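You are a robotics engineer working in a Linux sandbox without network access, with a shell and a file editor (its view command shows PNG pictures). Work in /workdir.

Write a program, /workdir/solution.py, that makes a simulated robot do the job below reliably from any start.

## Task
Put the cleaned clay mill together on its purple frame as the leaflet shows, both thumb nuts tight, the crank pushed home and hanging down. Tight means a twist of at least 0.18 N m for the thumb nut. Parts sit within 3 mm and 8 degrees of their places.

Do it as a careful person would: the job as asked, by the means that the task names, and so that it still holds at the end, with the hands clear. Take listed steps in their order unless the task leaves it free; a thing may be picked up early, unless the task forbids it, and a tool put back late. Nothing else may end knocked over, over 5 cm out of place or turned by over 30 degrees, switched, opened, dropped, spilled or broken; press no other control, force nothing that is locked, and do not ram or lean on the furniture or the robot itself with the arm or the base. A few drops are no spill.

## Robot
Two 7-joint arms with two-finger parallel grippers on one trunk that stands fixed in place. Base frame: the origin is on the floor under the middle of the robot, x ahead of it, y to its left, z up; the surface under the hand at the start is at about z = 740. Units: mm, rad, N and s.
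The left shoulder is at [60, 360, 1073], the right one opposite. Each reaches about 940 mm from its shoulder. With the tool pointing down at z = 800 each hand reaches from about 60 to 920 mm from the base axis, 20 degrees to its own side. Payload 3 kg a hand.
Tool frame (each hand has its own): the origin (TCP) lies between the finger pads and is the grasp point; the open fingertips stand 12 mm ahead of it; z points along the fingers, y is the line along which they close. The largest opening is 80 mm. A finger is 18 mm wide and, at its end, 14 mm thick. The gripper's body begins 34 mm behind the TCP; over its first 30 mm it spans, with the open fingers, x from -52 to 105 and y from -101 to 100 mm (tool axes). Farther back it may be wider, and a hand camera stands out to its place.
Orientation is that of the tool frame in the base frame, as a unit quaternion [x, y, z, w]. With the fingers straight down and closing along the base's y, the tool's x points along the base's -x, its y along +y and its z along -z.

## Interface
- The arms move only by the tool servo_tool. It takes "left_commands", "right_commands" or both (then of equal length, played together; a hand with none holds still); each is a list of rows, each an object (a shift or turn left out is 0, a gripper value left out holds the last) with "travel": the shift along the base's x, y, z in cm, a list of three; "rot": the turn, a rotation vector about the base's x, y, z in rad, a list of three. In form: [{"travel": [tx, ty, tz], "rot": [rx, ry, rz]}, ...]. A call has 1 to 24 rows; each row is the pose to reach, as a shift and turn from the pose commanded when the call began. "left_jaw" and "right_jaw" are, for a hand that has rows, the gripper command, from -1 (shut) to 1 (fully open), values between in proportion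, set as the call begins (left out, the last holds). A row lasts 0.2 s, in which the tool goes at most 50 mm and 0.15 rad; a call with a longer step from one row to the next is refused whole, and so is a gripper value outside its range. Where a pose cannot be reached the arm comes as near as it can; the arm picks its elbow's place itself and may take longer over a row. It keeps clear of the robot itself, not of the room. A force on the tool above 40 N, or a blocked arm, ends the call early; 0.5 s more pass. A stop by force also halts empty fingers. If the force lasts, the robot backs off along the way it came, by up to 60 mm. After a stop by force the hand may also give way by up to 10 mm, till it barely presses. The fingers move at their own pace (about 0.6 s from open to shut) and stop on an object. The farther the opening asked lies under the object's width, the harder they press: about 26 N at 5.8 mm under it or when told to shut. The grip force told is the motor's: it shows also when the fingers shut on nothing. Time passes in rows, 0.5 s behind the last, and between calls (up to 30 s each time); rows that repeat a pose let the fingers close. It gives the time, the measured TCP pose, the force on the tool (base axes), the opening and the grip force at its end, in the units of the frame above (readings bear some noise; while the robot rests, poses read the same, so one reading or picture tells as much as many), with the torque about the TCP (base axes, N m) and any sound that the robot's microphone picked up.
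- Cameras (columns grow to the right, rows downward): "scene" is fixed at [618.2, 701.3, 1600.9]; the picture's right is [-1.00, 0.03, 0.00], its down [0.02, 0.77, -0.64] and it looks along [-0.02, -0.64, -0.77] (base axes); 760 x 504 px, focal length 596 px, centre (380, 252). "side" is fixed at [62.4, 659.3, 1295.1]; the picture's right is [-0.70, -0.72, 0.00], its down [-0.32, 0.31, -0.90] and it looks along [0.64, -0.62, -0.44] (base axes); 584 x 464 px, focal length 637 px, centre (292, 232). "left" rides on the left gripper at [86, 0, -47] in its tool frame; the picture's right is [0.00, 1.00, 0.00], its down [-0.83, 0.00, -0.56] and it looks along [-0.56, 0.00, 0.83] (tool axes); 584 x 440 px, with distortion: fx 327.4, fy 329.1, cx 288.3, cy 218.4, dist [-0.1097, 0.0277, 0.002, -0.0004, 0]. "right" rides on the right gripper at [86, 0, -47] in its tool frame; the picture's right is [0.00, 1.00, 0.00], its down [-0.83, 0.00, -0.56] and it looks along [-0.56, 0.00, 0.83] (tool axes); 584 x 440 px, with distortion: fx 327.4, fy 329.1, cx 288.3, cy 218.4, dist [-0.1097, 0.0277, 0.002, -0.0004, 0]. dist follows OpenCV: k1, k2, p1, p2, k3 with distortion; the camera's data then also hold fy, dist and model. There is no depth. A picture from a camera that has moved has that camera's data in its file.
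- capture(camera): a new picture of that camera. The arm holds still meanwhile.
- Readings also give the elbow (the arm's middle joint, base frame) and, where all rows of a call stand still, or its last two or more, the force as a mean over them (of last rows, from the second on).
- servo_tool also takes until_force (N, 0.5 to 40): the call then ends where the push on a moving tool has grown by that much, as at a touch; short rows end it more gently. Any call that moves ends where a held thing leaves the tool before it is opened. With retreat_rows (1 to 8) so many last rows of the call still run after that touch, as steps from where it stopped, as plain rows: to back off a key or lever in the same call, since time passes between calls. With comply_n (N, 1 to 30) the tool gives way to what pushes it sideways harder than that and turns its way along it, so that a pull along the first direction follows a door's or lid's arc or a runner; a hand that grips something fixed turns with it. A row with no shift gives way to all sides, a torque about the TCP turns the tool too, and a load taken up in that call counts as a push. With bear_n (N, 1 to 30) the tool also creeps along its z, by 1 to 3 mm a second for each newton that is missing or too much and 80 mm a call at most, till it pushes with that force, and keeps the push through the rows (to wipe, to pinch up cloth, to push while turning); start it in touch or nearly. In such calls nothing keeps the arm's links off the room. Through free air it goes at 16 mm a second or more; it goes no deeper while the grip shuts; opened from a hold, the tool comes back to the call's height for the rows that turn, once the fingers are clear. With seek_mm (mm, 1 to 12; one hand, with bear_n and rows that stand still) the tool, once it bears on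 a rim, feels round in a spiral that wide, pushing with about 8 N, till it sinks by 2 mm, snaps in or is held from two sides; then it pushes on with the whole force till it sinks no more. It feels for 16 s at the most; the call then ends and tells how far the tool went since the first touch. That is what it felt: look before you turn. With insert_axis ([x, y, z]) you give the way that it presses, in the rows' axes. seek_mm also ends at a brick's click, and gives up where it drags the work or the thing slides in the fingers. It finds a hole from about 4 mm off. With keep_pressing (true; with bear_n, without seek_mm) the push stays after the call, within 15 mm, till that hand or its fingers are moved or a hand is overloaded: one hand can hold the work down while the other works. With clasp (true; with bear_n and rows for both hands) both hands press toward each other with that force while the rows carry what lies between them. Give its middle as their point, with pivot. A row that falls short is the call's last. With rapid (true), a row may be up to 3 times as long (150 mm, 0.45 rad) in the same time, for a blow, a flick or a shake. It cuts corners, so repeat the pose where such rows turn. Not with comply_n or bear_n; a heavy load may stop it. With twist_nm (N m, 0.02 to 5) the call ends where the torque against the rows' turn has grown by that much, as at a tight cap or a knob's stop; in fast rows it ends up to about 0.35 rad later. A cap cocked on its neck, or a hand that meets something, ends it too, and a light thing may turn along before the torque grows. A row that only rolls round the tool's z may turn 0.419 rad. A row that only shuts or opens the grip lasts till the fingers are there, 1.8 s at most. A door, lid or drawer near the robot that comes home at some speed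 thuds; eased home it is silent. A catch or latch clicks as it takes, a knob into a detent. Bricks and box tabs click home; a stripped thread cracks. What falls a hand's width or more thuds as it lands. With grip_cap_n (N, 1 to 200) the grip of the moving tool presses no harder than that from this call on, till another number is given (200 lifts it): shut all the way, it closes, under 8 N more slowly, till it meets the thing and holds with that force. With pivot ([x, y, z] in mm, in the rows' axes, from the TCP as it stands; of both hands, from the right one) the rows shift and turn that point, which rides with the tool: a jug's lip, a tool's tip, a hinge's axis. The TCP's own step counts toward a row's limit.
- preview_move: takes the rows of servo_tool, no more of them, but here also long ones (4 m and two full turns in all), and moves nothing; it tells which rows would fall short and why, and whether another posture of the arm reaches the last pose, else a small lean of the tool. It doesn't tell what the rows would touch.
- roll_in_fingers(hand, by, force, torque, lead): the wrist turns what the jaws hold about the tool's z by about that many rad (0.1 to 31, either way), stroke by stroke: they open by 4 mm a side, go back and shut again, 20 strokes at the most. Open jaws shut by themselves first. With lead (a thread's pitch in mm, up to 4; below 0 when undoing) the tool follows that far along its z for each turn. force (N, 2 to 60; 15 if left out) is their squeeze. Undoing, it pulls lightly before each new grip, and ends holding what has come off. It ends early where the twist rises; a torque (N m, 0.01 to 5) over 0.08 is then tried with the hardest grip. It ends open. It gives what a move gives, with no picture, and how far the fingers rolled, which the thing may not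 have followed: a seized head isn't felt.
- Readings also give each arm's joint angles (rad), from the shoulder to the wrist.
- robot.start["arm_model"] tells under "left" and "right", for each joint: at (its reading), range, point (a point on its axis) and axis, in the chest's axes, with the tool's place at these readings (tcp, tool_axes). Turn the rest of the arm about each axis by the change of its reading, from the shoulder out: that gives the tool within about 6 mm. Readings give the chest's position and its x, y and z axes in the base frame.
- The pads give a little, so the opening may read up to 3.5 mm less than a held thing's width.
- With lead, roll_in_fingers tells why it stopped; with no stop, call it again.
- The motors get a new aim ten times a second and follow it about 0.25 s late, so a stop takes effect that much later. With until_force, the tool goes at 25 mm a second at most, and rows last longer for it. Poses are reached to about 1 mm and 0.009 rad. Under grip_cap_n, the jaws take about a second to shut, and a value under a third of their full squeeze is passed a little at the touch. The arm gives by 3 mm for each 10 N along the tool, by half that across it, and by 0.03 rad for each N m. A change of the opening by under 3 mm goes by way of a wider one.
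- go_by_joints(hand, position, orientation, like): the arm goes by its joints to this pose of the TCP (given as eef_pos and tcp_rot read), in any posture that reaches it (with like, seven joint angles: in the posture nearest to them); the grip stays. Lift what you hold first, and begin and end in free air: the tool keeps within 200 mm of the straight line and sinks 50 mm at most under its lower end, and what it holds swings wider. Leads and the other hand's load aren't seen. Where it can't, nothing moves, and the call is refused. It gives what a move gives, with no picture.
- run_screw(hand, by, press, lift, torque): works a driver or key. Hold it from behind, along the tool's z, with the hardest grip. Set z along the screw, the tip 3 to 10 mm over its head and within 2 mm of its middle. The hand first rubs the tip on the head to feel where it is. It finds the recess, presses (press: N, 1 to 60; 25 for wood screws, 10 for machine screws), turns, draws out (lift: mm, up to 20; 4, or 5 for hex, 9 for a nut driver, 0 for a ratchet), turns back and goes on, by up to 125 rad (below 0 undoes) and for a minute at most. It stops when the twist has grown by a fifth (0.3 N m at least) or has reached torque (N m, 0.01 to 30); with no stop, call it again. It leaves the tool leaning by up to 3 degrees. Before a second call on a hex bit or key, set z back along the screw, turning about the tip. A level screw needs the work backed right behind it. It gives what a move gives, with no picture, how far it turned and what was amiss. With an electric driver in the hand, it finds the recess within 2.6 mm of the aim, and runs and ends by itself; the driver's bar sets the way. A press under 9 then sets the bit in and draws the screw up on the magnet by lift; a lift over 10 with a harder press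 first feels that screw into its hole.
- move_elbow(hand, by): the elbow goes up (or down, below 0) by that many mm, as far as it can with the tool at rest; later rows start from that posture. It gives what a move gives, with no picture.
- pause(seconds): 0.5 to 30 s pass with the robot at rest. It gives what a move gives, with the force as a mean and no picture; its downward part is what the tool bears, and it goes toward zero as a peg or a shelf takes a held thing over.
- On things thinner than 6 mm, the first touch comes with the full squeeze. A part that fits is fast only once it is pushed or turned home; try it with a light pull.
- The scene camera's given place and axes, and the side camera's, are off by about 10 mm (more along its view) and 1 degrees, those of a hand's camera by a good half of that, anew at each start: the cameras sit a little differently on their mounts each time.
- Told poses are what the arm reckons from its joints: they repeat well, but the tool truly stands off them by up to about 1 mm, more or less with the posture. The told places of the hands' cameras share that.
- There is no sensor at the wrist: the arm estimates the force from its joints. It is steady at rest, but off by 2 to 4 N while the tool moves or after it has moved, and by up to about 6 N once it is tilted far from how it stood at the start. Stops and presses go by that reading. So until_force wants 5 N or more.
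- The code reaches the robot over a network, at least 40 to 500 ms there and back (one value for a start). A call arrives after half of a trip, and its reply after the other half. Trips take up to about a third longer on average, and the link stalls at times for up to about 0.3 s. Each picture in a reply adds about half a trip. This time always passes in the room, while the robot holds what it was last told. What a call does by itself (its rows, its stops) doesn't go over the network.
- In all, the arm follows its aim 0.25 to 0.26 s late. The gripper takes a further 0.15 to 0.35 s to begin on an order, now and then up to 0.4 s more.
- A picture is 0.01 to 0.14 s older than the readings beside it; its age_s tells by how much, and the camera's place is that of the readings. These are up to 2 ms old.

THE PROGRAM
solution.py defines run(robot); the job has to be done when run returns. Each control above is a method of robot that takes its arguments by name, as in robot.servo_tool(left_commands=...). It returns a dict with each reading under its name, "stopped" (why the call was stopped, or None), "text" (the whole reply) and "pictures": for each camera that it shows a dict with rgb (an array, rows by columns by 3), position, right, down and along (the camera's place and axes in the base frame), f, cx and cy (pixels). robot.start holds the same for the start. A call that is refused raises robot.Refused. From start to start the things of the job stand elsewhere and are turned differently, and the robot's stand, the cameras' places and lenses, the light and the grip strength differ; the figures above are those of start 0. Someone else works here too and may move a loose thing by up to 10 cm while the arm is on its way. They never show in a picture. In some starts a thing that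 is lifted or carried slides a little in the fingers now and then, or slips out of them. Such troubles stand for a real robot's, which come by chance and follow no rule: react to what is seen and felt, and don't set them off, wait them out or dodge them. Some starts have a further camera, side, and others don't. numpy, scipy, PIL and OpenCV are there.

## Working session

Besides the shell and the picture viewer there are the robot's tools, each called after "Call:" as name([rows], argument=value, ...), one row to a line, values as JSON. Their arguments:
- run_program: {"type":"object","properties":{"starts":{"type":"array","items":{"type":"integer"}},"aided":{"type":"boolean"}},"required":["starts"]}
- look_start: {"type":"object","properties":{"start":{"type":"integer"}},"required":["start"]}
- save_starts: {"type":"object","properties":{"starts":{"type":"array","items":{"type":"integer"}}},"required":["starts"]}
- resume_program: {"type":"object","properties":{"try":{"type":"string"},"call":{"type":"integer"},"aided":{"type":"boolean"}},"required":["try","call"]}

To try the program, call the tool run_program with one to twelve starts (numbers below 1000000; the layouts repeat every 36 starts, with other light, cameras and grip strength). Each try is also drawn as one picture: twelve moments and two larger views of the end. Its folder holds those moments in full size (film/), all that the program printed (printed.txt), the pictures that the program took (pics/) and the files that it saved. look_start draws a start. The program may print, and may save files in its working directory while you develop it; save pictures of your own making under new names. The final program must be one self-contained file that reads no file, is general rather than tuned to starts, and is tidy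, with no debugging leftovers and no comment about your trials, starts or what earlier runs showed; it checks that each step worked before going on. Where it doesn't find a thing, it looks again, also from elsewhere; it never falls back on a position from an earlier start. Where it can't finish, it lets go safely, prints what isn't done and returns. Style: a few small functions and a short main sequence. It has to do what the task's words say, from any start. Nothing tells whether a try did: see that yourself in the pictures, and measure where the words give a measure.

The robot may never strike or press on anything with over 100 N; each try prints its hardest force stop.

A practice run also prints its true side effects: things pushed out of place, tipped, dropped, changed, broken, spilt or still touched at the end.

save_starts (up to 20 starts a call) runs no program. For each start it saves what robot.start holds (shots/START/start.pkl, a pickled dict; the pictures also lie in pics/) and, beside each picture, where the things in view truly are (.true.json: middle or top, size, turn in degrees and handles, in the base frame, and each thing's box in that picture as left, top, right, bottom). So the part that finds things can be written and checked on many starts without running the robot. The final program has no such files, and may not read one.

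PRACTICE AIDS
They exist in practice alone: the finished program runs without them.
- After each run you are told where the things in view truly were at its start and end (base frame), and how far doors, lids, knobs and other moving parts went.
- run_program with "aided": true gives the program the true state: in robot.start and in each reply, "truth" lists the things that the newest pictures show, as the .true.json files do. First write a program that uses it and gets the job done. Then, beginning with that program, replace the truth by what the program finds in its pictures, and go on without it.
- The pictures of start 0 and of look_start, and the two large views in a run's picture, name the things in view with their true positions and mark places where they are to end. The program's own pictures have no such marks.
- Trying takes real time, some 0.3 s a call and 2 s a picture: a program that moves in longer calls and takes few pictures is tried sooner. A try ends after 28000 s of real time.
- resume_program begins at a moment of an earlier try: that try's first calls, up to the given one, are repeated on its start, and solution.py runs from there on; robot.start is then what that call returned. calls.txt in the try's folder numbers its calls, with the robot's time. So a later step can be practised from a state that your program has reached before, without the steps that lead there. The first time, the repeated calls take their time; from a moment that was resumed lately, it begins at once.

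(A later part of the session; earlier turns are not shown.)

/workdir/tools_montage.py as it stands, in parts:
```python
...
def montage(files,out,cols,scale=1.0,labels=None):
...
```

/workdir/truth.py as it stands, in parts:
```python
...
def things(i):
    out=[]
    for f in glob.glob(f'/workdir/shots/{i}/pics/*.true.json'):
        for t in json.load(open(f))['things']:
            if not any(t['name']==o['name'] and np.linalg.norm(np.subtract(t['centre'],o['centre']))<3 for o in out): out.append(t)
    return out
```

```bash
cd /workdir && ls && wc -l src/* && cat src/a_geometry.py src/b_things.py
```

```text
lib0.py
pics
runs
shots
solution.py
src
start0
t1.py
t2.py
t3.py
t4.py
t5.py
t6.py
tmp
tools_montage.py
truth.py
v0.py
  143 src/a_geometry.py
   47 src/b_things.py
  217 src/c_vision.py
  134 src/d_arm.py
   29 src/e_workplace.py
   29 src/z_survey_test.py
  599 total
import itertools
from collections import namedtuple
from functools import cached_property

import cv2
import numpy as np
from scipy.spatial.transform import Rotation

X, Y, Z = np.eye(3)


# ---------------------------------------------------------------- poses (4 x 4, mm)

def shift(x=0.0, y=0.0, z=0.0):
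    pose = np.eye(4)
    pose[:3, 3] = x, y, z
    return pose


def turn(axis, degrees):
    return twist([0, 0, 0, *(np.radians(degrees) * np.asarray(axis))])


def twist(six):
    """The pose given by a shift and a rotation vector."""
    pose = shift(*six[:3])
    pose[:3, :3] = cv2.Rodrigues(np.array(six[3:], float))[0]
    return pose


def inverse(pose):
    back = np.eye(4)
    back[:3, :3] = pose[:3, :3].T
    back[:3, 3] = -pose[:3, 3] @ pose[:3, :3]
    return back


def apply(pose, points):
    return np.asarray(points, float) @ pose[:3, :3].T + pose[:3, 3]


def unit(vector):
    return vector / (np.linalg.norm(vector, axis=-1, keepdims=True) + 1e-12)


def ramp(value, low, high):
    return np.clip((value - low) / (high - low), 0, 1)


def gap(start, end):
    """The shift and the rotation vector, in base axes, that lead from one pose to another."""
    return end[:3, 3] - start[:3, 3], Rotation.from_matrix(end[:3, :3] @ start[:3, :3].T).as_rotvec()


# ---------------------------------------------------------------- shapes

def box(x, y, z):
    """A box from three ranges; a single number stands for plus and minus that much."""
    return np.array([sorted(r) if np.ndim(r) else (-r, r) for r in (x, y, z)], float).T


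def circle(centre, axis, radius, count):
    """Points on a circle, and their tangents."""
    u = unit(np.cross(axis, X if abs(axis[0]) < 0.9 else Y))
    angles = np.linspace(0, 2 * np.pi, count, endpoint=False)[:, None]
    spokes = np.cos(angles) * u + np.sin(angles) * np.cross(axis, u)
    return centre + radius * spokes, np.cross(axis, spokes)


def along(start, end, pitch):
    count = max(1, int(np.linalg.norm(np.subtract(end, start)) / pitch))
    return start + np.subtract(end, start) * (np.arange(count)[:, None] + 0.5) / count


class Shape:
    """A rigid thing made of boxes and rods (start, end, radius), with rings (centre, normal, radius) on its faces."""

    def __init__(self, boxes=(), rods=(), rings=(), pitch=3.0, sharp=None):
        self.boxes = np.reshape(boxes, (-1, 2, 3))
        self.rods = [(np.array(a, float), np.array(b, float), r) for a, b, r in rods]
        self.rings = [(np.array(c, float), np.array(n, float), r) for c, n, r in rings]
        self.pitch = pitch
        points, tangents = self._box_edges()
        keep = sharp(points, tangents) if sharp else slice(None)
        self.edges = points[keep], tangents[keep]
        self.solids = [np.array(list(itertools.product(*b.T))) for b in self.boxes]
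        self.solids += [np.vstack([circle(c, unit(b - a), r, 16)[0] for c in (a, b)]) for a, b, r in self.rods]
        self.bounds = np.array([(solid.min(0), solid.max(0)) for solid in self.solids])
        self.hulls = [np.vstack([solid] + [along(p, q, 12) for p, q in self._struts(solid)]) for solid in self.solids]

    @staticmethod
    def _struts(solid):
        if len(solid) > 8:
            return zip(*np.split(solid, 2))
        return [(p, q) for p, q in itertools.combinations(solid, 2) if (p != q).sum() == 1]

    def _box_edges(self):
        points, tangents = [np.zeros((0, 3))], [np.zeros((0, 3))]
        for corners, axis, i, j in itertools.product(self.boxes, range(3), (0, 1), (0, 1)):
            t, u, v = np.roll(np.eye(3), -axis, axis=0)
            foot = corners[i] * u + corners[j] * v
            line = along(foot + corners[0] * t, foot + corners[1] * t, self.pitch)
            around = line[:, None, None] + 0.1 * np.array([u + v, u - v, v - u, -u - v])[:, None]
            filled = ((around > self.boxes[:, 0]) & (around < self.boxes[:, 1])).all(3).any(2).sum(1)
            points.append(line[filled == 1])
            tangents.append(np.tile(t, (len(points[-1]), 1)))
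        return np.vstack(points), np.vstack(tangents)

    def hides(self, points, eye, grow=-0.3):
        """Which of the points this shape, grown by so much, covers from the eye."""
        rays = eye - points + 1e-9
        low = (self.boxes[:, 0] - grow - points[:, None]) / rays[:, None]
        high = (self.boxes[:, 1] + grow - points[:, None]) / rays[:, None]
        enter, leave = np.minimum(low, high).max(2), np.maximum(low, high).min(2)
        hidden = (np.maximum(enter, 0) < np.minimum(leave, 1)).any(1)
        for start, end, radius in self.rods:
            axis, length = unit(end - start), np.linalg.norm(end - start)
            height, climb = (points - start) @ axis, rays @ axis
            off, drift = points - start - np.outer(height, axis), rays - np.outer(climb, axis)
            a, b = (drift ** 2).sum(1), (off * drift).sum(1)
            root = np.sqrt(np.maximum(b * b - a * ((off ** 2).sum(1) - (radius + grow) ** 2), 0))
            caps = np.array([-grow - height, length + grow - height]) / climb
            enter = np.maximum((-b - root) / a, caps.min(0))
            leave = np.minimum((-b + root) / a, caps.max(0))
            hidden |= np.maximum(enter, 0) < np.minimum(leave, 1)
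        return hidden

    def outline(self, eye):
        """Points and tangents of the edges that show from the eye."""
        pieces = [self.edges]
        for start, end, radius in self.rods:
            axis = unit(end - start)
            pieces += [circle(cap, axis, radius, max(12, int(6.3 * radius / self.pitch))) for cap in (start, end)]
            out = eye - start - axis * ((eye - start) @ axis)
            near = radius / np.linalg.norm(out)
            for side in (-1, 1) if near < 1 else ():
                rim = radius * (near * unit(out) + side * np.sqrt(1 - near ** 2) * np.cross(axis, unit(out)))
                line = along(start + rim, end + rim, self.pitch)
                pieces.append((line, np.tile(axis, (len(line), 1))))
        pieces += [circle(c, n, r, 12) for c, n, r in self.rings if unit(eye - c) @ n > 0.3]
        points, tangents = (np.vstack(p) for p in zip(*pieces))
        seen = ~self.hides(points, eye)
        return points[seen], tangents[seen]


# ---------------------------------------------------------------- the mill
# Its axes: x across the rollers, y along them and away from the crank, z up from the table.

TABLE = 740.0
CHEEK_TOP = 105.6
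AXLE = 90.4
STUD_Y, STUD_TOP = 87.7, 124.5


def cheek_boxes(side):
    """One cheek with its two roller pockets and two scraper slots."""
    inner, outer = 76.75 * side, 98.8 * side
    boxes = [box(6.7, (inner, outer), (6, CHEEK_TOP))]
    for s in (-1, 1):
        boxes += [box((a * s, b * s), (inner, outer), (6, CHEEK_TOP)) for a, b in ((20.3, 39.6), (44.1, 51.85))]
        for a, b, back, floor in ((6.7, 20.3, 90.6, 84), (39.6, 44.1, 84.65, 60)):
            boxes.append(box((a * s, b * s), (back * side, outer), (6, CHEEK_TOP)))
            boxes.append(box((a * s, b * s), (inner, back * side), (6, floor)))
    return boxes


def unchamfered(points, tangents):
    return (points[:, 2] > 7) & ~((points[:, 2] > CHEEK_TOP - 6) & (abs(points[:, 0]) < 50) & (tangents[:, 0] == 0))


BASE = box(54, 104, (0, 6))
FRAME = Shape(cheek_boxes(-1) + cheek_boxes(1) + [BASE], sharp=unchamfered)
CHEEKS = Shape([box(51.85, (76.75 * s, 98.8 * s), (6, CHEEK_TOP)) for s in (-1, 1)])
FRAME_BULK = Shape([*CHEEKS.boxes, BASE, box(11, 125, (0, 7))],
                   [((0, STUD_Y * s, CHEEK_TOP), (0, STUD_Y * s, STUD_TOP), 3) for s in (-1, 1)])
LEAFLET = Shape([box((0, 326), 210, (-2, 0))], pitch=8)
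LEAFLET_BULK = Shape([box((0, 326), 210, (-160, 0))], pitch=40)
LEAFLET_LEAN = shift(z=1) @ turn(Y, -54)

TRAY = Shape([box(28.8, 72.3, (-9, -7))] + [box((26.8 * s, 28.8 * s), 72.3, 9) for s in (-1, 1)]
             + [box(28.8, (70.3 * s, 72.3 * s), 9) for s in (-1, 1)],
             sharp=lambda p, t: (abs(p[:, 0]) > 28) != (abs(p[:, 1]) > 72))
ROLLER = Shape(rods=[((0, -75, 0), (0, 75, 0), 12.4), ((0, -90, 0), (0, 90, 0), 6.4)], pitch=2)
SCRAPER = Shape([box(2, 84, 22.75)], pitch=2)
COVER = Shape([box(52, 11, 5)], pitch=2,
              rings=[((x, 0, 5 * s), s * Z, r) for s in (-1, 1) for x, r in ((-30, 2.8), (0, 3.7), (30, 2.8))])
NUT = Shape(rods=[((0, 0, -3), (0, 0, 8), 13.6), ((0, 0, -8), (0, 0, -2), 8)],
            rings=[((0, 0, 8 * s), s * Z, 3.2) for s in (-1, 1)], pitch=2)
CRANK = Shape([box(5, (-12.5, -6.5), (-64, 0))], pitch=2,
              rods=[((0, 0, 0), (0, 23, 0), 2.6), ((0, -16, 0), (0, 0, 0), 9), ((0, -52, -60), (0, -17, -60), 8.5)])
```

```bash
cd /workdir && cat src/c_vision.py
```

```text
# ---------------------------------------------------------------- pictures

CAMERA_IN_TOOL = shift(85.8, 0, -47.4) @ turn(Y, -34.19) @ turn(Z, 90)
LUMA_CHROMA = np.float32([[0.299, 0.587, 0.114], [-0.25, -0.5, 0.75], [0.75, -0.63, -0.12]])
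CELL = 2.0
TABLE_GRID = np.dstack(np.meshgrid(np.arange(300, 1100, CELL), np.arange(-660, 560, CELL), indexing="ij"))


def fingers(opening):
    spans = ((0, 14.5, (-4.5, 12)), (8, 27, (-34, -4.5)))
    return [box(9.5, (s * (opening / 2 + a), s * (opening / 2 + b)), z) for s in (-1, 1) for a, b, z in spans]


class View:
    """One picture of a hand camera, placed by the arm's calibration as it stands."""

    def __init__(self, arm, picture):
        self.arm, self.rgb, self.opening = arm, np.asarray(picture["rgb"]), arm.opening
        self.told = shift(*picture["position"])
        axes = np.transpose([picture["right"], picture["down"], picture["along"]])
        self.told[:3, :3] = Rotation.from_matrix(axes).as_matrix()
        self.focal = np.array([picture["f"], picture.get("fy", picture["f"])])
        self.centre = np.array([picture["cx"], picture["cy"]])
        self.lens = picture.get("dist", np.zeros(5))

    @property
    def pose(self):
        return shift(*self.arm.bias) @ self.told @ self.arm.mount

    @property
    def tool(self):
        return shift(*self.arm.bias) @ self.told @ inverse(CAMERA_IN_TOOL)

    def pixels(self, points):
        """Pixels of points that are given in the camera's axes."""
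        flat = points[..., :2] / np.maximum(points[..., 2:], 1e-3)
        flat = flat / np.maximum(np.linalg.norm(flat, axis=-1, keepdims=True) / 2, 1)
        x, y = flat[..., 0], flat[..., 1]
        k1, k2, p1, p2, k3 = self.lens
        r = x * x + y * y
        gain = 1 + r * (k1 + r * (k2 + r * k3))
        bent = [x * gain + 2 * p1 * x * y + p2 * (r + 2 * x * x), y * gain + 2 * p2 * x * y + p1 * (r + 2 * y * y)]
        return np.stack(bent, -1) * self.focal + self.centre

    def project(self, points):
        return self.pixels(apply(inverse(self.pose), points))

    @cached_property
    def tone(self):
        return cv2.GaussianBlur(self.rgb.astype(np.float32), (0, 0), 0.6) @ LUMA_CHROMA.T

    @cached_property
    def colours(self):
        """How much each pixel looks like each material, with the table's wood as the white balance."""
        logs = np.log(cv2.GaussianBlur(self.rgb.astype(np.float32), (0, 0), 0.9) + 8)
        tints = np.dstack([logs[..., 0] - logs[..., 1], logs[..., 2] - logs[..., 1], logs.mean(2)])
        some = tints[::4, ::4].reshape(-1, 3)
        wood = self.arm.wood
        for spread in (0.14, 0.08):
            like = some[(abs(some[:, :2] - wood[:2]) < spread).all(1)]
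            wood = np.median(like, axis=0) if len(like) > 0.1 * len(some) else wood
        self.wood = wood
        red, blue, light = np.moveaxis(tints - np.float32(wood), 2, 0)
        purple = ramp(blue + 1.7 * red, 0.12, 0.28) * ramp(blue, 0.18, 0.3)
        green = ramp(-red, 0.22, 0.28)
        grey = ramp(blue - red, 0.1, 0.24) * (1 - purple) * (1 - green)
        return {"purple": purple, "yellow": ramp(-blue, 0.2, 0.4), "grey": grey, "green": green,
                "black": grey * ramp(-light, 0.3, 0.55), "not wood": ramp(abs(blue - red), 0.14, 0.26)}

    def silhouette(self, shape, in_camera, grow=0):
        mask = np.zeros(self.rgb.shape[:2], np.uint8)
        for hull in shape.hulls:
            points = apply(in_camera, hull)
            pixels = self.pixels(points[points[:, 2] > 5])
            if len(pixels) > 2:
                cv2.fillConvexPoly(mask, cv2.convexHull(np.int32(pixels * 8)), 1, shift=3)
        return cv2.dilate(mask, np.ones((2 * grow + 1,) * 2, np.uint8))

    def open_sight(self, screens=()):
        """1 where neither the fingers nor any of the screens (shape, pose) are in the way."""
        own = self.silhouette(Shape(fingers(self.opening), pitch=30), inverse(CAMERA_IN_TOOL @ self.arm.mount),
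                              3 if self.arm.frame is not None else 25)
        for shape, pose in screens:
            own |= self.silhouette(shape, inverse(self.pose) @ pose, 2)
        return np.pad(1 - np.float32(own[3:-3, 3:-3]), 3)

    def find_edges(self, pixels, normals, reach, colour=None):
        """Offset along each normal to the likeliest edge (or to where the colour ends), and a trust in it."""
        steps = np.arange(-reach - 1.5, reach + 1.6, 0.5)
        across = pixels[:, None] + steps[:, None] * normals[:, None]
        image = self.colours[colour] if colour else self.tone
        profile = np.mean([sample(image, across + s * normals[:, None, ::-1] * (1, -1), cv2.INTER_CUBIC,
                                  cv2.BORDER_REPLICATE) for s in (-1.5, 0, 1.5)], axis=0)
        slope = profile[:, :-2] - profile[:, 2:]
        slope = 30 * np.maximum(slope, 0) if colour else np.linalg.norm(slope, axis=2)
        before, here, after, steps = slope[:, :-2], slope[:, 1:-1], slope[:, 2:], steps[2:-2]
        peaks = here * ((here > before) & (here >= after))
        best = np.arange(len(pixels)), (peaks * np.exp(-0.7 * (steps / reach) ** 2)).argmax(1)
        nudge = 0.25 * (after - before)[best] / np.maximum((2 * here - before - after)[best], 1e-3)
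        return steps[best[1]] + np.clip(nudge, -0.25, 0.25), ramp(peaks[best], 1.5, 7.5)


def sample(image, pixels, blend=cv2.INTER_LINEAR, border=cv2.BORDER_CONSTANT):
    if pixels.ndim == 2:
        return sample(image, pixels[None], blend, border)[0] if len(pixels) else np.zeros(0)
    return cv2.remap(image, np.float32(pixels), None, blend, borderMode=border)


# ---------------------------------------------------------------- fitting shapes to pictures

def match_edges(view, sight, shape, in_camera, reach, colour):
    """Pairs the shape's edge points with lines in the picture: points, normals, their offsets, trust."""
    points, tangents = shape.outline(inverse(in_camera)[:3, 3])
    pixels = view.pixels(apply(in_camera, points))
    normals = unit(view.pixels(apply(in_camera, points + 0.1 * tangents)) - pixels)[:, ::-1] * (1, -1)
    keep = sample(sight, pixels) > 0.99
    if colour:
        body = np.float32(view.silhouette(shape, in_camera))
        outward = np.round(sample(body, pixels - 2.5 * normals) - sample(body, pixels + 2.5 * normals))
        normals, keep = normals * outward[:, None], keep & (outward != 0)
    points, pixels, normals = points[keep], pixels[keep], normals[keep]
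    offsets, trust = view.find_edges(pixels, normals, reach, colour) if keep.any() else np.zeros((2, 0))
    return points, normals, (pixels * normals).sum(1) + offsets, trust


def fit(views, in_camera, spread, stages, screens=()):
    """Finds the numbers x for which in_camera(x, view) lays a shape on the pictures' edges.

    spread is how far from zero each may be expected; a stage is (shape, reach in pixels, colour or None).
    Returns x and the share of the edges that the pictures bear out.
    """
    spread = np.asarray(spread, float)
    x = np.zeros(len(spread))
    sights = [view.open_sight(screens) for view in views]

    def misfit(x):
        return np.concatenate([(view.pixels(apply(in_camera(x * spread, view), points)) * normals).sum(1) - offsets
                               for view, (points, normals, offsets, _) in zip(views, matches)])

    for shape, reach, colour in stages:
        matches = [match_edges(view, sight, shape, in_camera(x * spread, view), reach, colour)
                   for view, sight in zip(views, sights)]
        trust = np.concatenate([match[3] for match in matches])
        if len(trust) < 12:
            return x * spread, 0.0
        start, errors = x, misfit(x)
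        slopes = np.transpose([(misfit(x + 1e-3 * step) - errors) / 1e-3 for step in np.eye(len(x))])
        for width in np.geomspace(reach / 1.5, reach / 5, 6):
            weighted = slopes.T * trust / (width ** 2 + (errors + slopes @ (x - start)) ** 2) / 4
            x = start - np.linalg.solve(weighted @ slopes + np.eye(len(x)), weighted @ errors + start)
    return x * spread, np.mean((abs(misfit(x)) < 1) & (trust > 0.2))


def refine(views, shape, pose, spread, stages, screens=(), about=None):
    """Fits a shape's pose. spread is three lengths and three angles in degrees, in the axes of about."""
    about = shift(*pose[:3, 3]) if about is None else about
    eyes, rest = {view: inverse(view.pose) @ about for view in views}, inverse(about) @ pose
    x, support = fit(views, lambda x, view: eyes[view] @ twist(x) @ rest, [*spread[:3], *np.radians(spread[3:])],
                     [(shape, *stage) for stage in stages], screens)
    return about @ twist(x) @ rest, support


def filled(view, shape, pose, colour, screens=()):
    """How much of the shape's visible silhouette has the colour."""
    body = view.silhouette(shape, inverse(view.pose) @ pose) * view.open_sight(screens)
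    return float((body * view.colours[colour]).sum() / max(body.sum(), 30))


def table_maps(view, colour, heights, screens):
    """Seen from above: where the colour shows at all these heights, and how well each place is seen."""
    layers = [np.dstack([TABLE_GRID, np.full(TABLE_GRID.shape[:2], TABLE + height)]) for height in heights]
    pixels = [view.project(layer) for layer in layers]
    sight = view.open_sight(screens)
    rays = view.pose[:3, 3] - layers[0]
    detail = rays[..., 2] / np.linalg.norm(rays, axis=2) ** 3 * 500 ** 2
    return (np.min([sample(view.colours[colour], p) for p in pixels], axis=0),
            np.min([sample(sight, p) for p in pixels], axis=0) * np.float32(ramp(detail, 0.1, 2)))


def footprint(shape, pose, half):
    """The shape seen from above, on a square of table cells round the origin."""
    mask = np.zeros((2 * half + 1,) * 2, np.uint8)
    for solid in shape.solids:
        corners = apply(pose, solid)[:, 1::-1] / CELL + half
        cv2.fillConvexPoly(mask, cv2.convexHull(np.int32(corners * 8)), 1, shift=3)
    return mask


def search(views, shape, lie, colour, heights, yaws, screens=(), count=1):
    """The likeliest poses, with their scores, of a shape that lies on the table in the given way."""
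    maps = [table_maps(view, colour, heights, screens) for view in views]
    shown = sum(m * seen for m, seen in maps) / (sum(seen for _, seen in maps) + 0.02)
    half = int((np.linalg.norm(apply(lie, np.vstack(shape.solids))[:, :2], axis=1).max() + 18) / CELL)
    scores = []
    for yaw in yaws:
        body = footprint(shape, turn(Z, yaw) @ lie, half)
        ring = abs(cv2.distanceTransform(1 - body, cv2.DIST_L2, 3) * CELL - 12) <= 4
        scores.append(cv2.filter2D(shown, -1, body / body.sum() - ring / ring.sum(), borderType=cv2.BORDER_CONSTANT))
    best, turned = np.max(scores, axis=0), np.argmax(scores, axis=0)
    found = []
    for _ in range(count):
        cell = np.unravel_index(best.argmax(), best.shape)
        found.append((shift(*TABLE_GRID[cell], TABLE) @ turn(Z, yaws[turned[cell]]) @ lie, best[cell]))
        near = apply(inverse(found[-1][0]), np.dstack([TABLE_GRID, np.full(best.shape, found[-1][0][2, 3])]))
        best[distance_to_boxes(near, shape.bounds) < 16] = -1
    return found


def distance_to_boxes(points, boxes):
    """Signed distance from points to the nearest of some boxes."""
    distances = []
    for low, high in boxes:
        beyond = np.maximum(low - points, points - high)
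        distances.append(np.linalg.norm(np.maximum(beyond, 0), axis=-1) + np.minimum(beyond.max(-1), 0))
    return np.min(distances, axis=0)
```

```bash
cd /workdir && cat src/d_arm.py src/e_workplace.py src/z_survey_test.py t6.py truth.py tools_montage.py
```

```text
# ---------------------------------------------------------------- the arms

DOWN = turn(Y, 180)
ROW_TIME = 0.2


class Trouble(Exception):
    """A step did not work."""


def hand_pose(point, yaw=0.0, pitch=0.0, roll=0.0):
    """Fingers down, the camera looking towards yaw; pitch swings the fingers that way, roll to its left."""
    return shift(*point) @ turn(Z, yaw) @ turn(X, roll) @ turn(Y, -pitch) @ DOWN


def looking(point, distance, yaw, dip):
    """The tool pose whose camera looks at the point from that far, dip degrees below level."""
    eye = hand_pose((0, 0, 0), yaw, 55.8 - dip) @ CAMERA_IN_TOOL
    eye[:3, 3] = point - distance * eye[:3, 2]
    return eye @ inverse(CAMERA_IN_TOOL)


class Arm:
    """One arm with its hand and camera. readings is shared by both arms."""

    def __init__(self, robot, name, readings):
        self.robot, self.name, self.readings = robot, name, readings
        self.inward = 1 if name == "right" else -1
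        self.model = {key: np.array(value) for key, value in readings["arm_model"][name].items()}
        self.chest = shift(*readings["chest position"])
        self.chest[:3, :3] = np.transpose(readings["chest axes"])
        self.mount, self.bias, self.offsets = np.eye(4), np.zeros(3), []
        self.wood = np.array([0.14, -0.27, 4.8])
        self.frame = None
        self.load = None

    @property
    def tool(self):
        pose = shift(*self.readings[self.name + "_eef_pos"])
        pose[:3, :3] = Rotation.from_quat(self.readings[self.name + "_tcp_rot"]).as_matrix()
        return pose

    @property
    def opening(self):
        return self.readings[self.name + "_opening"]

    @property
    def force(self):
        return np.array(self.readings[self.name + "_contact_force"])

    def look(self):
        view = View(self, self.robot.capture(camera=self.name)["pictures"][self.name])
        self.offsets.append(self.tool[:3, 3] - view.tool[:3, 3] + self.bias)
        return view

    def servo(self, steps, opening=None, **options):
        """Plays (shift, rotation vector) steps; returns why the call was stopped, or None."""
        options[self.name + "_commands"] = [{"travel": [float(v) / 10 for v in travel], "rot": [float(v) for v in rot]}
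                                            for travel, rot in steps]
        if opening is not None:
            options[self.name + "_jaw"] = float(np.clip(opening / 40 - 1, -1, 1))
        reply = self.robot.servo_tool(**options)
        self.readings.update(reply)
        return reply["stopped"]

    def set_jaws(self, opening, **options):
        self.servo([(np.zeros(3), np.zeros(3))] * 5, opening, **options)

    def heading(self, pose):
        """Splits an orientation into a yaw, within what the wrist can turn, and a lean."""
        sideways = np.cross(-Z, pose[:3, 2])
        lean = unit(sideways) * np.arctan2(np.linalg.norm(sideways), -pose[2, 2])
        ahead = twist([0, 0, 0, *-lean])[:3, :3] @ -pose[:3, 0]
        middle = 70 * self.inward
        return (np.degrees(np.arctan2(ahead[1], ahead[0])) - middle + 180) % 360 - 180 + middle, lean

    def line(self, start, end, speed=200.0):
        """Poses, a row apart, along the straight way between two poses."""
        (yaw0, lean0), (yaw1, lean1) = self.heading(start), self.heading(end)
        travel = end[:3, 3] - start[:3, 3]
        swing = np.radians(abs(yaw1 - yaw0)) + np.linalg.norm(lean1 - lean0)
        count = int(max(np.linalg.norm(travel) / (speed * ROW_TIME), swing / 0.135)) + 1
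        return [twist([*(start[:3, 3] + t * travel), *(lean0 + t * (lean1 - lean0))])
                @ turn(Z, yaw0 + t * (yaw1 - yaw0)) @ DOWN for t in np.arange(1, count + 1) / count]

    def follow(self, path, **options):
        """Moves through the poses; returns why it was stopped, or None."""
        start = self.tool
        for first in range(0, len(path), 20):
            part = path[first:first + 20]
            stopped = self.servo([gap(start, pose) for pose in part], **options)
            if stopped:
                return stopped
            start = part[-1]
        return None

    def move(self, goal, speed=200.0, **options):
        return self.follow(self.line(self.tool, goal, speed), **options)

    def joints_at(self, angles):
        """For many postures at once: the tool poses, and a point on and the direction of each joint's axis."""
        chain = np.tile(self.chest, (len(angles), 1, 1))
        points, axes = [], []
        for point, axis, change in zip(self.model["point"], unit(self.model["axis"]), (angles - self.model["at"]).T):
            points.append(chain[:, :3, :3] @ point + chain[:, :3, 3])
            axes.append(chain[:, :3, :3] @ axis)
            link = np.tile(np.eye(4), (len(angles), 1, 1))
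            link[:, :3, :3] = Rotation.from_rotvec(np.outer(change, axis)).as_matrix()
            link[:, :3, 3] = point - link[:, :3, :3] @ point
            chain = chain @ link
        tool = shift(*self.model["tcp"])
        tool[:3, :3] = self.model["tool_axes"].T
        return chain @ tool, np.stack(points, 1), np.stack(axes, 1)

    def postures(self, goals):
        """Joint angles for many tool poses, and how far (rad) each stays from a limit; below zero if out of reach."""
        goals = np.asarray(goals)
        low, high = self.model["range"].T.copy()
        low[3] = 0.55
        home = self.model["at"]
        angles = np.tile(home, (len(goals), 1))
        angles[:, 6] += np.radians([self.heading(goal)[0] for goal in goals]) * np.sign(self.model["axis"][6, 2])
        for _ in range(18):
            tools, points, axes = self.joints_at(angles)
            errors = np.c_[(goals[:, :3, 3] - tools[:, :3, 3]) / 400,
                           Rotation.from_matrix(goals[:, :3, :3] @ tools[:, :3, :3].swapaxes(1, 2)).as_rotvec()]
            slopes = np.dstack([np.cross(axes, tools[:, None, :3, 3] - points) / 400, axes])
            steps = slopes @ np.linalg.solve(slopes.swapaxes(1, 2) @ slopes + 3e-4 * np.eye(6), errors[..., None])
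            steps = steps[..., 0] / np.maximum(abs(steps).max(1) / 0.35, 1)
            angles = np.clip(angles + steps, low, high)
        spare = np.minimum(angles - low, high - angles).min(1)
        return angles, np.where(abs(errors).max(1) < 0.003, spare, -1)


# ---------------------------------------------------------------- what is where

Kind = namedtuple("Kind", "name shape colour count lies heights yaws least")
HALF_TURN, FULL_TURN = range(-90, 90, 5), range(0, 360, 6)
KINDS = {kind.name: kind for kind in (
    Kind("tray", TRAY, "yellow", 1, [shift(z=9)], (9,), HALF_TURN, 0.45),
    Kind("roller", ROLLER, "grey", 2, [shift(z=22.5)], (26,), range(-90, 90, 3), 0.3),
    Kind("scraper", SCRAPER, "grey", 2, [shift(z=30.6)], (20, 35, 50), range(-90, 90, 2), 0.2),
    Kind("cover", COVER, "purple", 2, [shift(z=5)], (6,), HALF_TURN, 0.45),
    Kind("crank", CRANK, "grey", 1, [shift(z=9) @ turn(Y, 90)], (10,), FULL_TURN, 0.5),
    Kind("nut", NUT, "black", 2, [shift(z=8)], (10,), [0], 0.6))}


class Part:
    def __init__(self, kind, pose):
        self.kind, self.pose = kind, pose


def calibrate(arm, views, frame):
    """Finds how the hand camera sits on its mount and where this arm has the frame."""
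    told = {view: shift(*arm.bias) @ view.told for view in views}
    stages = [(CHEEKS, reach, "purple") for reach in (30, 15, 6)] + [(FRAME, reach, None) for reach in (3, 2, 1.5)]
    x, support = fit(views, lambda x, view: inverse(told[view] @ twist(x[:6])) @ frame @ twist(x[6:]),
                     [6, 6, 6, 0.015, 0.015, 0.015, 20, 20, 8, 0.0005, 0.0005, 0.1], stages)
    if support > 0.5:
        arm.mount, arm.frame = twist(x[:6]), frame @ twist(x[6:])
    return x, support


def run(robot):
    import pickle
    readings = dict(robot.start)
    arms = [Arm(robot, name, readings) for name in ("left", "right")]
    log = []
    def look(arm):
        p = robot.capture(camera=arm.name)["pictures"][arm.name]
        log.append((arm.name, p, {k: v for k, v in readings.items() if k not in ('pictures', 'text')}))
        return View(arm, p)
    views = [View(arm, robot.start["pictures"][arm.name]) for arm in arms]
    for arm in arms:
        for x, y, dip in ((400, 220, 80), (560, 240, 68)):
            arm.move(looking((x, -y * arm.inward, TABLE + 350), 0, 0, dip))
            views.append(look(arm))
        arm.move(hand_pose((450, -400 * arm.inward, 1050)))
    (frame, score), = search(views, CHEEKS, np.eye(4), "purple", (15, 55, 95), range(-90, 90, 5))
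    print(frame[:3, 3], score)
    for arm in arms:
        for yaw, dip, d in ((10, 55, 225), (90, 50, 245), (160, 80, 230)):
            goal = looking(apply(frame, (0, 0, 85)), d, yaw * arm.inward, dip)
            s = arm.move(goal)
            q, spare = arm.postures([goal])
            e = np.linalg.norm(gap(arm.tool, goal)[0])
            if s or e > 2 or spare[0] < 0.1: print(arm.name, yaw, s, e, q.round(2), spare, readings[arm.name + '_joint angles'])
            look(arm)
        if arm.name == 'left': arm.move(hand_pose((450, -400 * arm.inward, 1050), 120 * arm.inward))
    pickle.dump(log, open('log.pkl', 'wb'))
import glob,pickle,time,sys
for f in ('a_geometry','b_things','c_vision','d_arm','e_workplace'): exec(open(f'/workdir/src/{f}.py').read())
from truth import things
from tools_montage import montage
np.set_printoptions(suppress=True,linewidth=200,precision=2)
NAME={'tray':'catch tray','roller':'steel roller','scraper':'scraper plate','cover':'bearing cover','crank':'crank handle','nut':'thumb nut'}
def yaw(T): return np.degrees(np.arctan2(T[1,0],T[0,0]))
def setup(i,verbose=True):
    d=pickle.load(open(f'/workdir/shots/{i}/start.pkl','rb')); log=pickle.load(open(f'/workdir/runs/007_start{i}/log.pkl','rb'))
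    arms={n:Arm(None,n,d) for n in('left','right')}
    views=[View(a,d['pictures'][a.name]) for a in arms.values()]
    for v in views: v.colours; v.arm.wood=v.wood
    for n,p,r in log:
        d.update(r); v=View(arms[n],p); views.append(v); arms[n].offsets.append(arms[n].tool[:3,3]-v.tool[:3,3])
    (f,s),=search(views[:6], CHEEKS, np.eye(4), "purple", (15, 55, 95), range(-90, 90, 5))
    for a,vs in zip(arms.values(),(views[6:9],views[9:])):
        a.bias=np.median(a.offsets,0); x,s=calibrate(a,vs,f)
        if verbose: print(i,a.name[0],x[:3],np.degrees(x[3:6]),a.frame[:3,3],'%.2f sup %.2f'%(yaw(a.frame),s),'bias',a.bias,np.std(a.offsets,0))
    return arms,views
S=[0, 2, 3, 7, 9, 16, 19, 21, 24, 25, 33, 34]
if __name__=='__main__':
  for i in S:
    arms,views=setup(i)
import json,glob,pickle
import numpy as np
def things(i):
    out=[]
    for f in glob.glob(f'/workdir/shots/{i}/pics/*.true.json'):
        for t in json.load(open(f))['things']:
            if not any(t['name']==o['name'] and np.linalg.norm(np.subtract(t['centre'],o['centre']))<3 for o in out): out.append(t)
    return out
import sys
from PIL import Image, ImageDraw
def montage(files,out,cols,scale=1.0,labels=None):
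    ims=[Image.open(f).convert('RGB') if isinstance(f,str) else Image.fromarray(f) for f in files]
    w=max(i.width for i in ims);h=max(i.height for i in ims)
    w2,h2=int(w*scale),int(h*scale)
    rows=(len(ims)+cols-1)//cols
    M=Image.new('RGB',(w2*cols,h2*rows))
    for k,i in enumerate(ims):
        i=i.resize((int(i.width*scale),int(i.height*scale)),Image.LANCZOS)
        if labels: ImageDraw.Draw(i).text((4,4),str(labels[k]),fill=(255,0,0))
        M.paste(i,((k%cols)*w2,(k//cols)*h2))
    M.save(out)
```

View /workdir/start0/pics/000_scene.png

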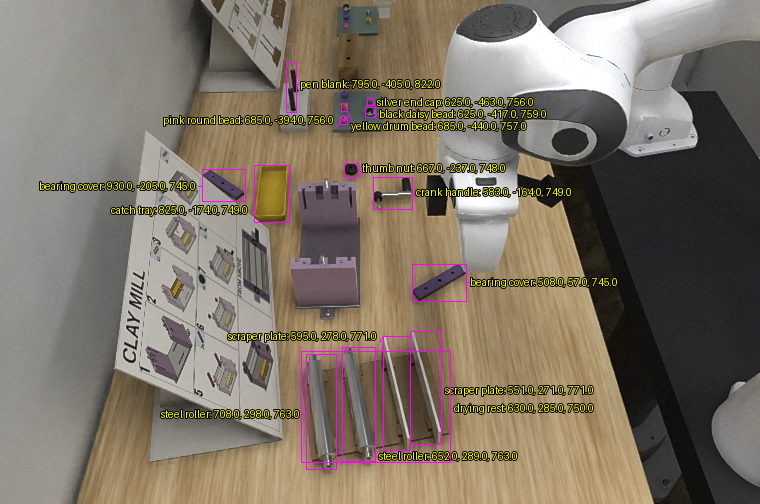

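```bash
cd /workdir && cat > tmp/list.py <<'E'
import sys; sys.path.insert(0,'/workdir')
from truth import things
import json
print(json.dumps(things(0)[:3])[:1500])
for i in range(36):
    T=things(i); s=''
    for n,k in (('catch tray','T'),('bearing cover','C'),('thumb nut','N'),('crank handle','K'),('drying rest','R')):
        for t in T:
            if t['name']==n: s+=' %s(%d,%d,%d)'%(k,t['centre'][0],t['centre'][1],t.get('turn',t.get('turn_deg',0)) or 0) if k!='N' else ' N(%d,%d)'%tuple(t['centre'][:2])
    print(i,s)
E
python tmp/list.py; ls runs; ls runs/005_start0 runs/006_start0 tmp | head -100
```

```text
[{"name": "steel roller", "centre": [652.0, 289.0, 763.0], "size": [25.0, 25.0, 180.0], "yaw": -170.0, "tilt": 90, "foot_top_z": [750.0, 775.0], "box": [123, 322, 228, 400]}, {"name": "scraper plate", "centre": [551.0, 271.0, 771.0], "size": [168.0, 4.0, 46.0], "yaw": -80.0, "tilt": 0, "foot_top_z": [748.0, 793.0], "box": [189, 336, 281, 438]}, {"name": "bearing cover", "centre": [930.0, -205.0, 745.0], "size": [22.0, 104.0, 10.0], "yaw": -131.0, "tilt": 0, "foot_top_z": [740.0, 750.0], "box": [291, 191, 304, 216]}]
0  T(825,-174,0) C(930,-205,0) C(508,57,0) N(698,-183) N(667,-237) K(583,-164,0) R(630,285,0)
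1  T(866,-279,0) C(575,71,0) C(694,-231,0) N(632,-142) N(564,-217) K(466,-100,0) R(594,255,0)
2  T(935,-334,0) C(614,-130,0) C(766,-346,0) N(820,-210) N(504,8) K(575,-257,0) R(704,234,0)
3  T(914,-160,0) C(782,-137,0) C(573,9,0) N(482,90) N(449,-53) K(599,-127,0)
4  T(856,-236,0) C(524,-127,0) C(665,-271,0) N(614,-186) N(612,-385) K(502,-235,0) R(641,167,0)
5  T(807,-300,0) C(874,-195,0) C(572,-67,0) N(771,-143) N(558,130) K(531,-231,0) R(660,281,0)
6  T(831,-301,0) C(805,-86,0) C(718,-210,0) N(617,-167) N(478,-28) K(532,-242,0) R(590,250,0)
7  T(818,-184,0) C(856,-37,0) C(831,-274,0) N(545,238) N(444,-139) K(597,-118,0)
8  T(895,-268,0) C(485,-272,0) C(472,-169,0) N(870,-177) N(632,-371) K(630,-220,0) R(557,202,0)
9  T(915,-187,0) C(557,29,0) C(797,-93,0) N(611,158) N(803,-210) K(604,-139,0) R(626,355,0)
10  T(808,-270,0) C(608,-61,0) C(661,-328,0) N(506,-128) N(768,-390) K(572,-342,0) R(620,172,0)
11  T(760,-304,0) C(453,-180,0) C(505,-4,0) N(513,194) N(607,-32) K(597,-315,0) R(697,205,0)
12  T(908,-343,0) C(495,-236,0) C(727,-257,0) N(628,20) N(455,-32) K(585,-302,0) R(709,230,0)
13  T(927,-232,0) C(489,-45,0) C(769,-242,0) N(496,-206) N(665,-163) K(575,-254,0) R(635,235,0)
14  T(847,-340,0) C(490,-118,0) C(604,-174,0) N(616,-16) N(494,-294) K(630,-373,0) R(696,150,0)
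15  T(925,-190,0) C(705,-133,0) C(716,-247,0) N(619,185) N(578,64) K(584,-125,0)
16  T(944,-308,0) C(396,-268,0) C(780,-310,0) N(577,-55) N(587,-392) K(621,-287,0) R(682,161,0)
17  T(929,-226,0) C(727,-265,0) C(400,-109,0) N(501,-51) N(692,-188) K(601,-244,0) R(709,235,0)
18  T(858,-231,0) C(502,-42,0) C(581,-168,0) N(534,113) N(491,22) K(707,-176,0) R(628,274,0)
19  T(528,-132,0) C(779,-251,0) C(561,12,0) N(485,97) N(799,51) K(542,-252,0) R(691,229,0)
20  T(845,-157,0) C(520,-35,0) C(679,-207,0) N(557,147) N(490,216) K(579,-199,0) R(670,286,0)
21  T(905,-358,0) C(654,-244,0) C(509,-350,0) N(453,-19) N(527,73) K(505,-267,0) R(703,244,0)
22  T(776,-238,0) C(548,-37,0) C(672,-286,0) N(593,-295) N(606,-125) K(591,-216,0) R(691,281,0)
23  T(880,-264,0) C(793,-93,0) C(758,-242,0) N(807,103) N(546,101) K(499,-107,0) R(705,230,0)
24  T(933,-287,0) C(755,-339,0) C(614,-248,0) N(399,-274) N(570,-160) K(616,-379,0) R(603,116,0)
25  T(927,-181,0) C(576,-76,0) C(717,-196,0) N(595,69) N(511,83) K(639,-298,0) R(704,273,0)
26  T(855,-266,0) C(685,-185,0) C(557,-56,0) N(452,118) N(552,70) K(513,-173,0)
27  T(813,-269,0) C(863,-149,0) C(668,-297,0) N(602,-245) N(755,122) K(540,-141,0)
28  T(892,-212,0) C(455,-166,0) C(556,-327,0) N(865,-69) N(584,-10) K(584,-150,0) R(634,258,0)
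29  T(904,-289,0) C(601,-52,0) C(740,-248,0) N(498,-48) N(486,-265) K(593,-218,0) R(599,154,0)
30  T(838,-148,0) C(595,53,0) C(748,-279,0) N(533,90) N(485,59) K(641,-177,0) R(667,282,0)
31  T(892,-186,0) C(800,-26,0) C(540,-138,0) N(457,110) N(725,-325) K(579,-259,0) R(694,244,0)
32  T(883,-216,0) C(629,-59,0) C(676,-223,0) N(477,77) N(641,41) K(497,-113,0) R(621,307,0)
33  T(517,-16,0) C(721,-169,0) C(827,-195,0) N(795,124) N(803,-52) K(590,-215,0) R(632,213,0)
34  T(930,-240,0) C(665,-228,0) C(378,-193,0) N(547,-171) N(797,-198) K(645,-340,0) R(615,149,0)
35  T(860,-185,0) C(580,-118,0) C(544,5,0) N(781,-25) N(689,-308) K(585,-203,0) R(696,231,0)
003_start0
004_start0
005_start0
006_start0
007_start0
007_start16
007_start19
007_start2
007_start21
007_start24
007_start25
007_start3
007_start33
007_start34
007_start7
007_start9
runs/005_start0:
calls.txt
cap00.pkl
cap01.pkl
cap02.pkl
cap03.pkl
cap04.pkl
cap05.pkl
cap06.pkl
cap07.pkl
cap08.pkl
cap09.pkl
cap10.pkl
cap11.pkl
cap12.pkl
cap13.pkl
cap14.pkl
cap15.pkl
cap16.pkl
cap17.pkl
cap18.pkl
cap19.pkl
cap20.pkl
cap21.pkl
film
film.png
pics
printed.txt
solution.py

runs/006_start0:
calls.txt
cap00.pkl
cap01.pkl
cap02.pkl
cap03.pkl
cap04.pkl
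cap05.pkl
cap06.pkl
cap07.pkl
cap08.pkl
cap09.pkl
cap10.pkl
cap11.pkl
cap12.pkl
cap13.pkl
cap14.pkl
cap15.pkl
cap16.pkl
cap17.pkl
cap18.pkl
cap19.pkl
cap20.pkl
cap21.pkl
cap22.pkl
cap23.pkl
cap24.pkl
cap25.pkl
cap26.pkl
cap27.pkl
cap28.pkl
cap29.pkl
film
film.png
pics
printed.txt
solution.py

tmp:
a.png
b.png
cal0.npy
list.py
m0.png
m1.png
m2.png
m3.png
mount0.npy
```

```bash
cd /workdir && python - <<'E'
import glob,pickle,numpy as np
from tools_montage import montage
ims=[];lab=[]
for r in ('005','006'):
    for f in sorted(glob.glob(f'runs/{r}_start0/pics/*.png')):
        from PIL import Image
        ims.append(np.array(Image.open(f).convert('RGB'))[::-1,::-1]);lab.append(r+f.split('/')[-1][:-4])
print(len(ims))
montage(ims,'tmp/a.png',9,0.36,lab)
E
```

```text
60
```

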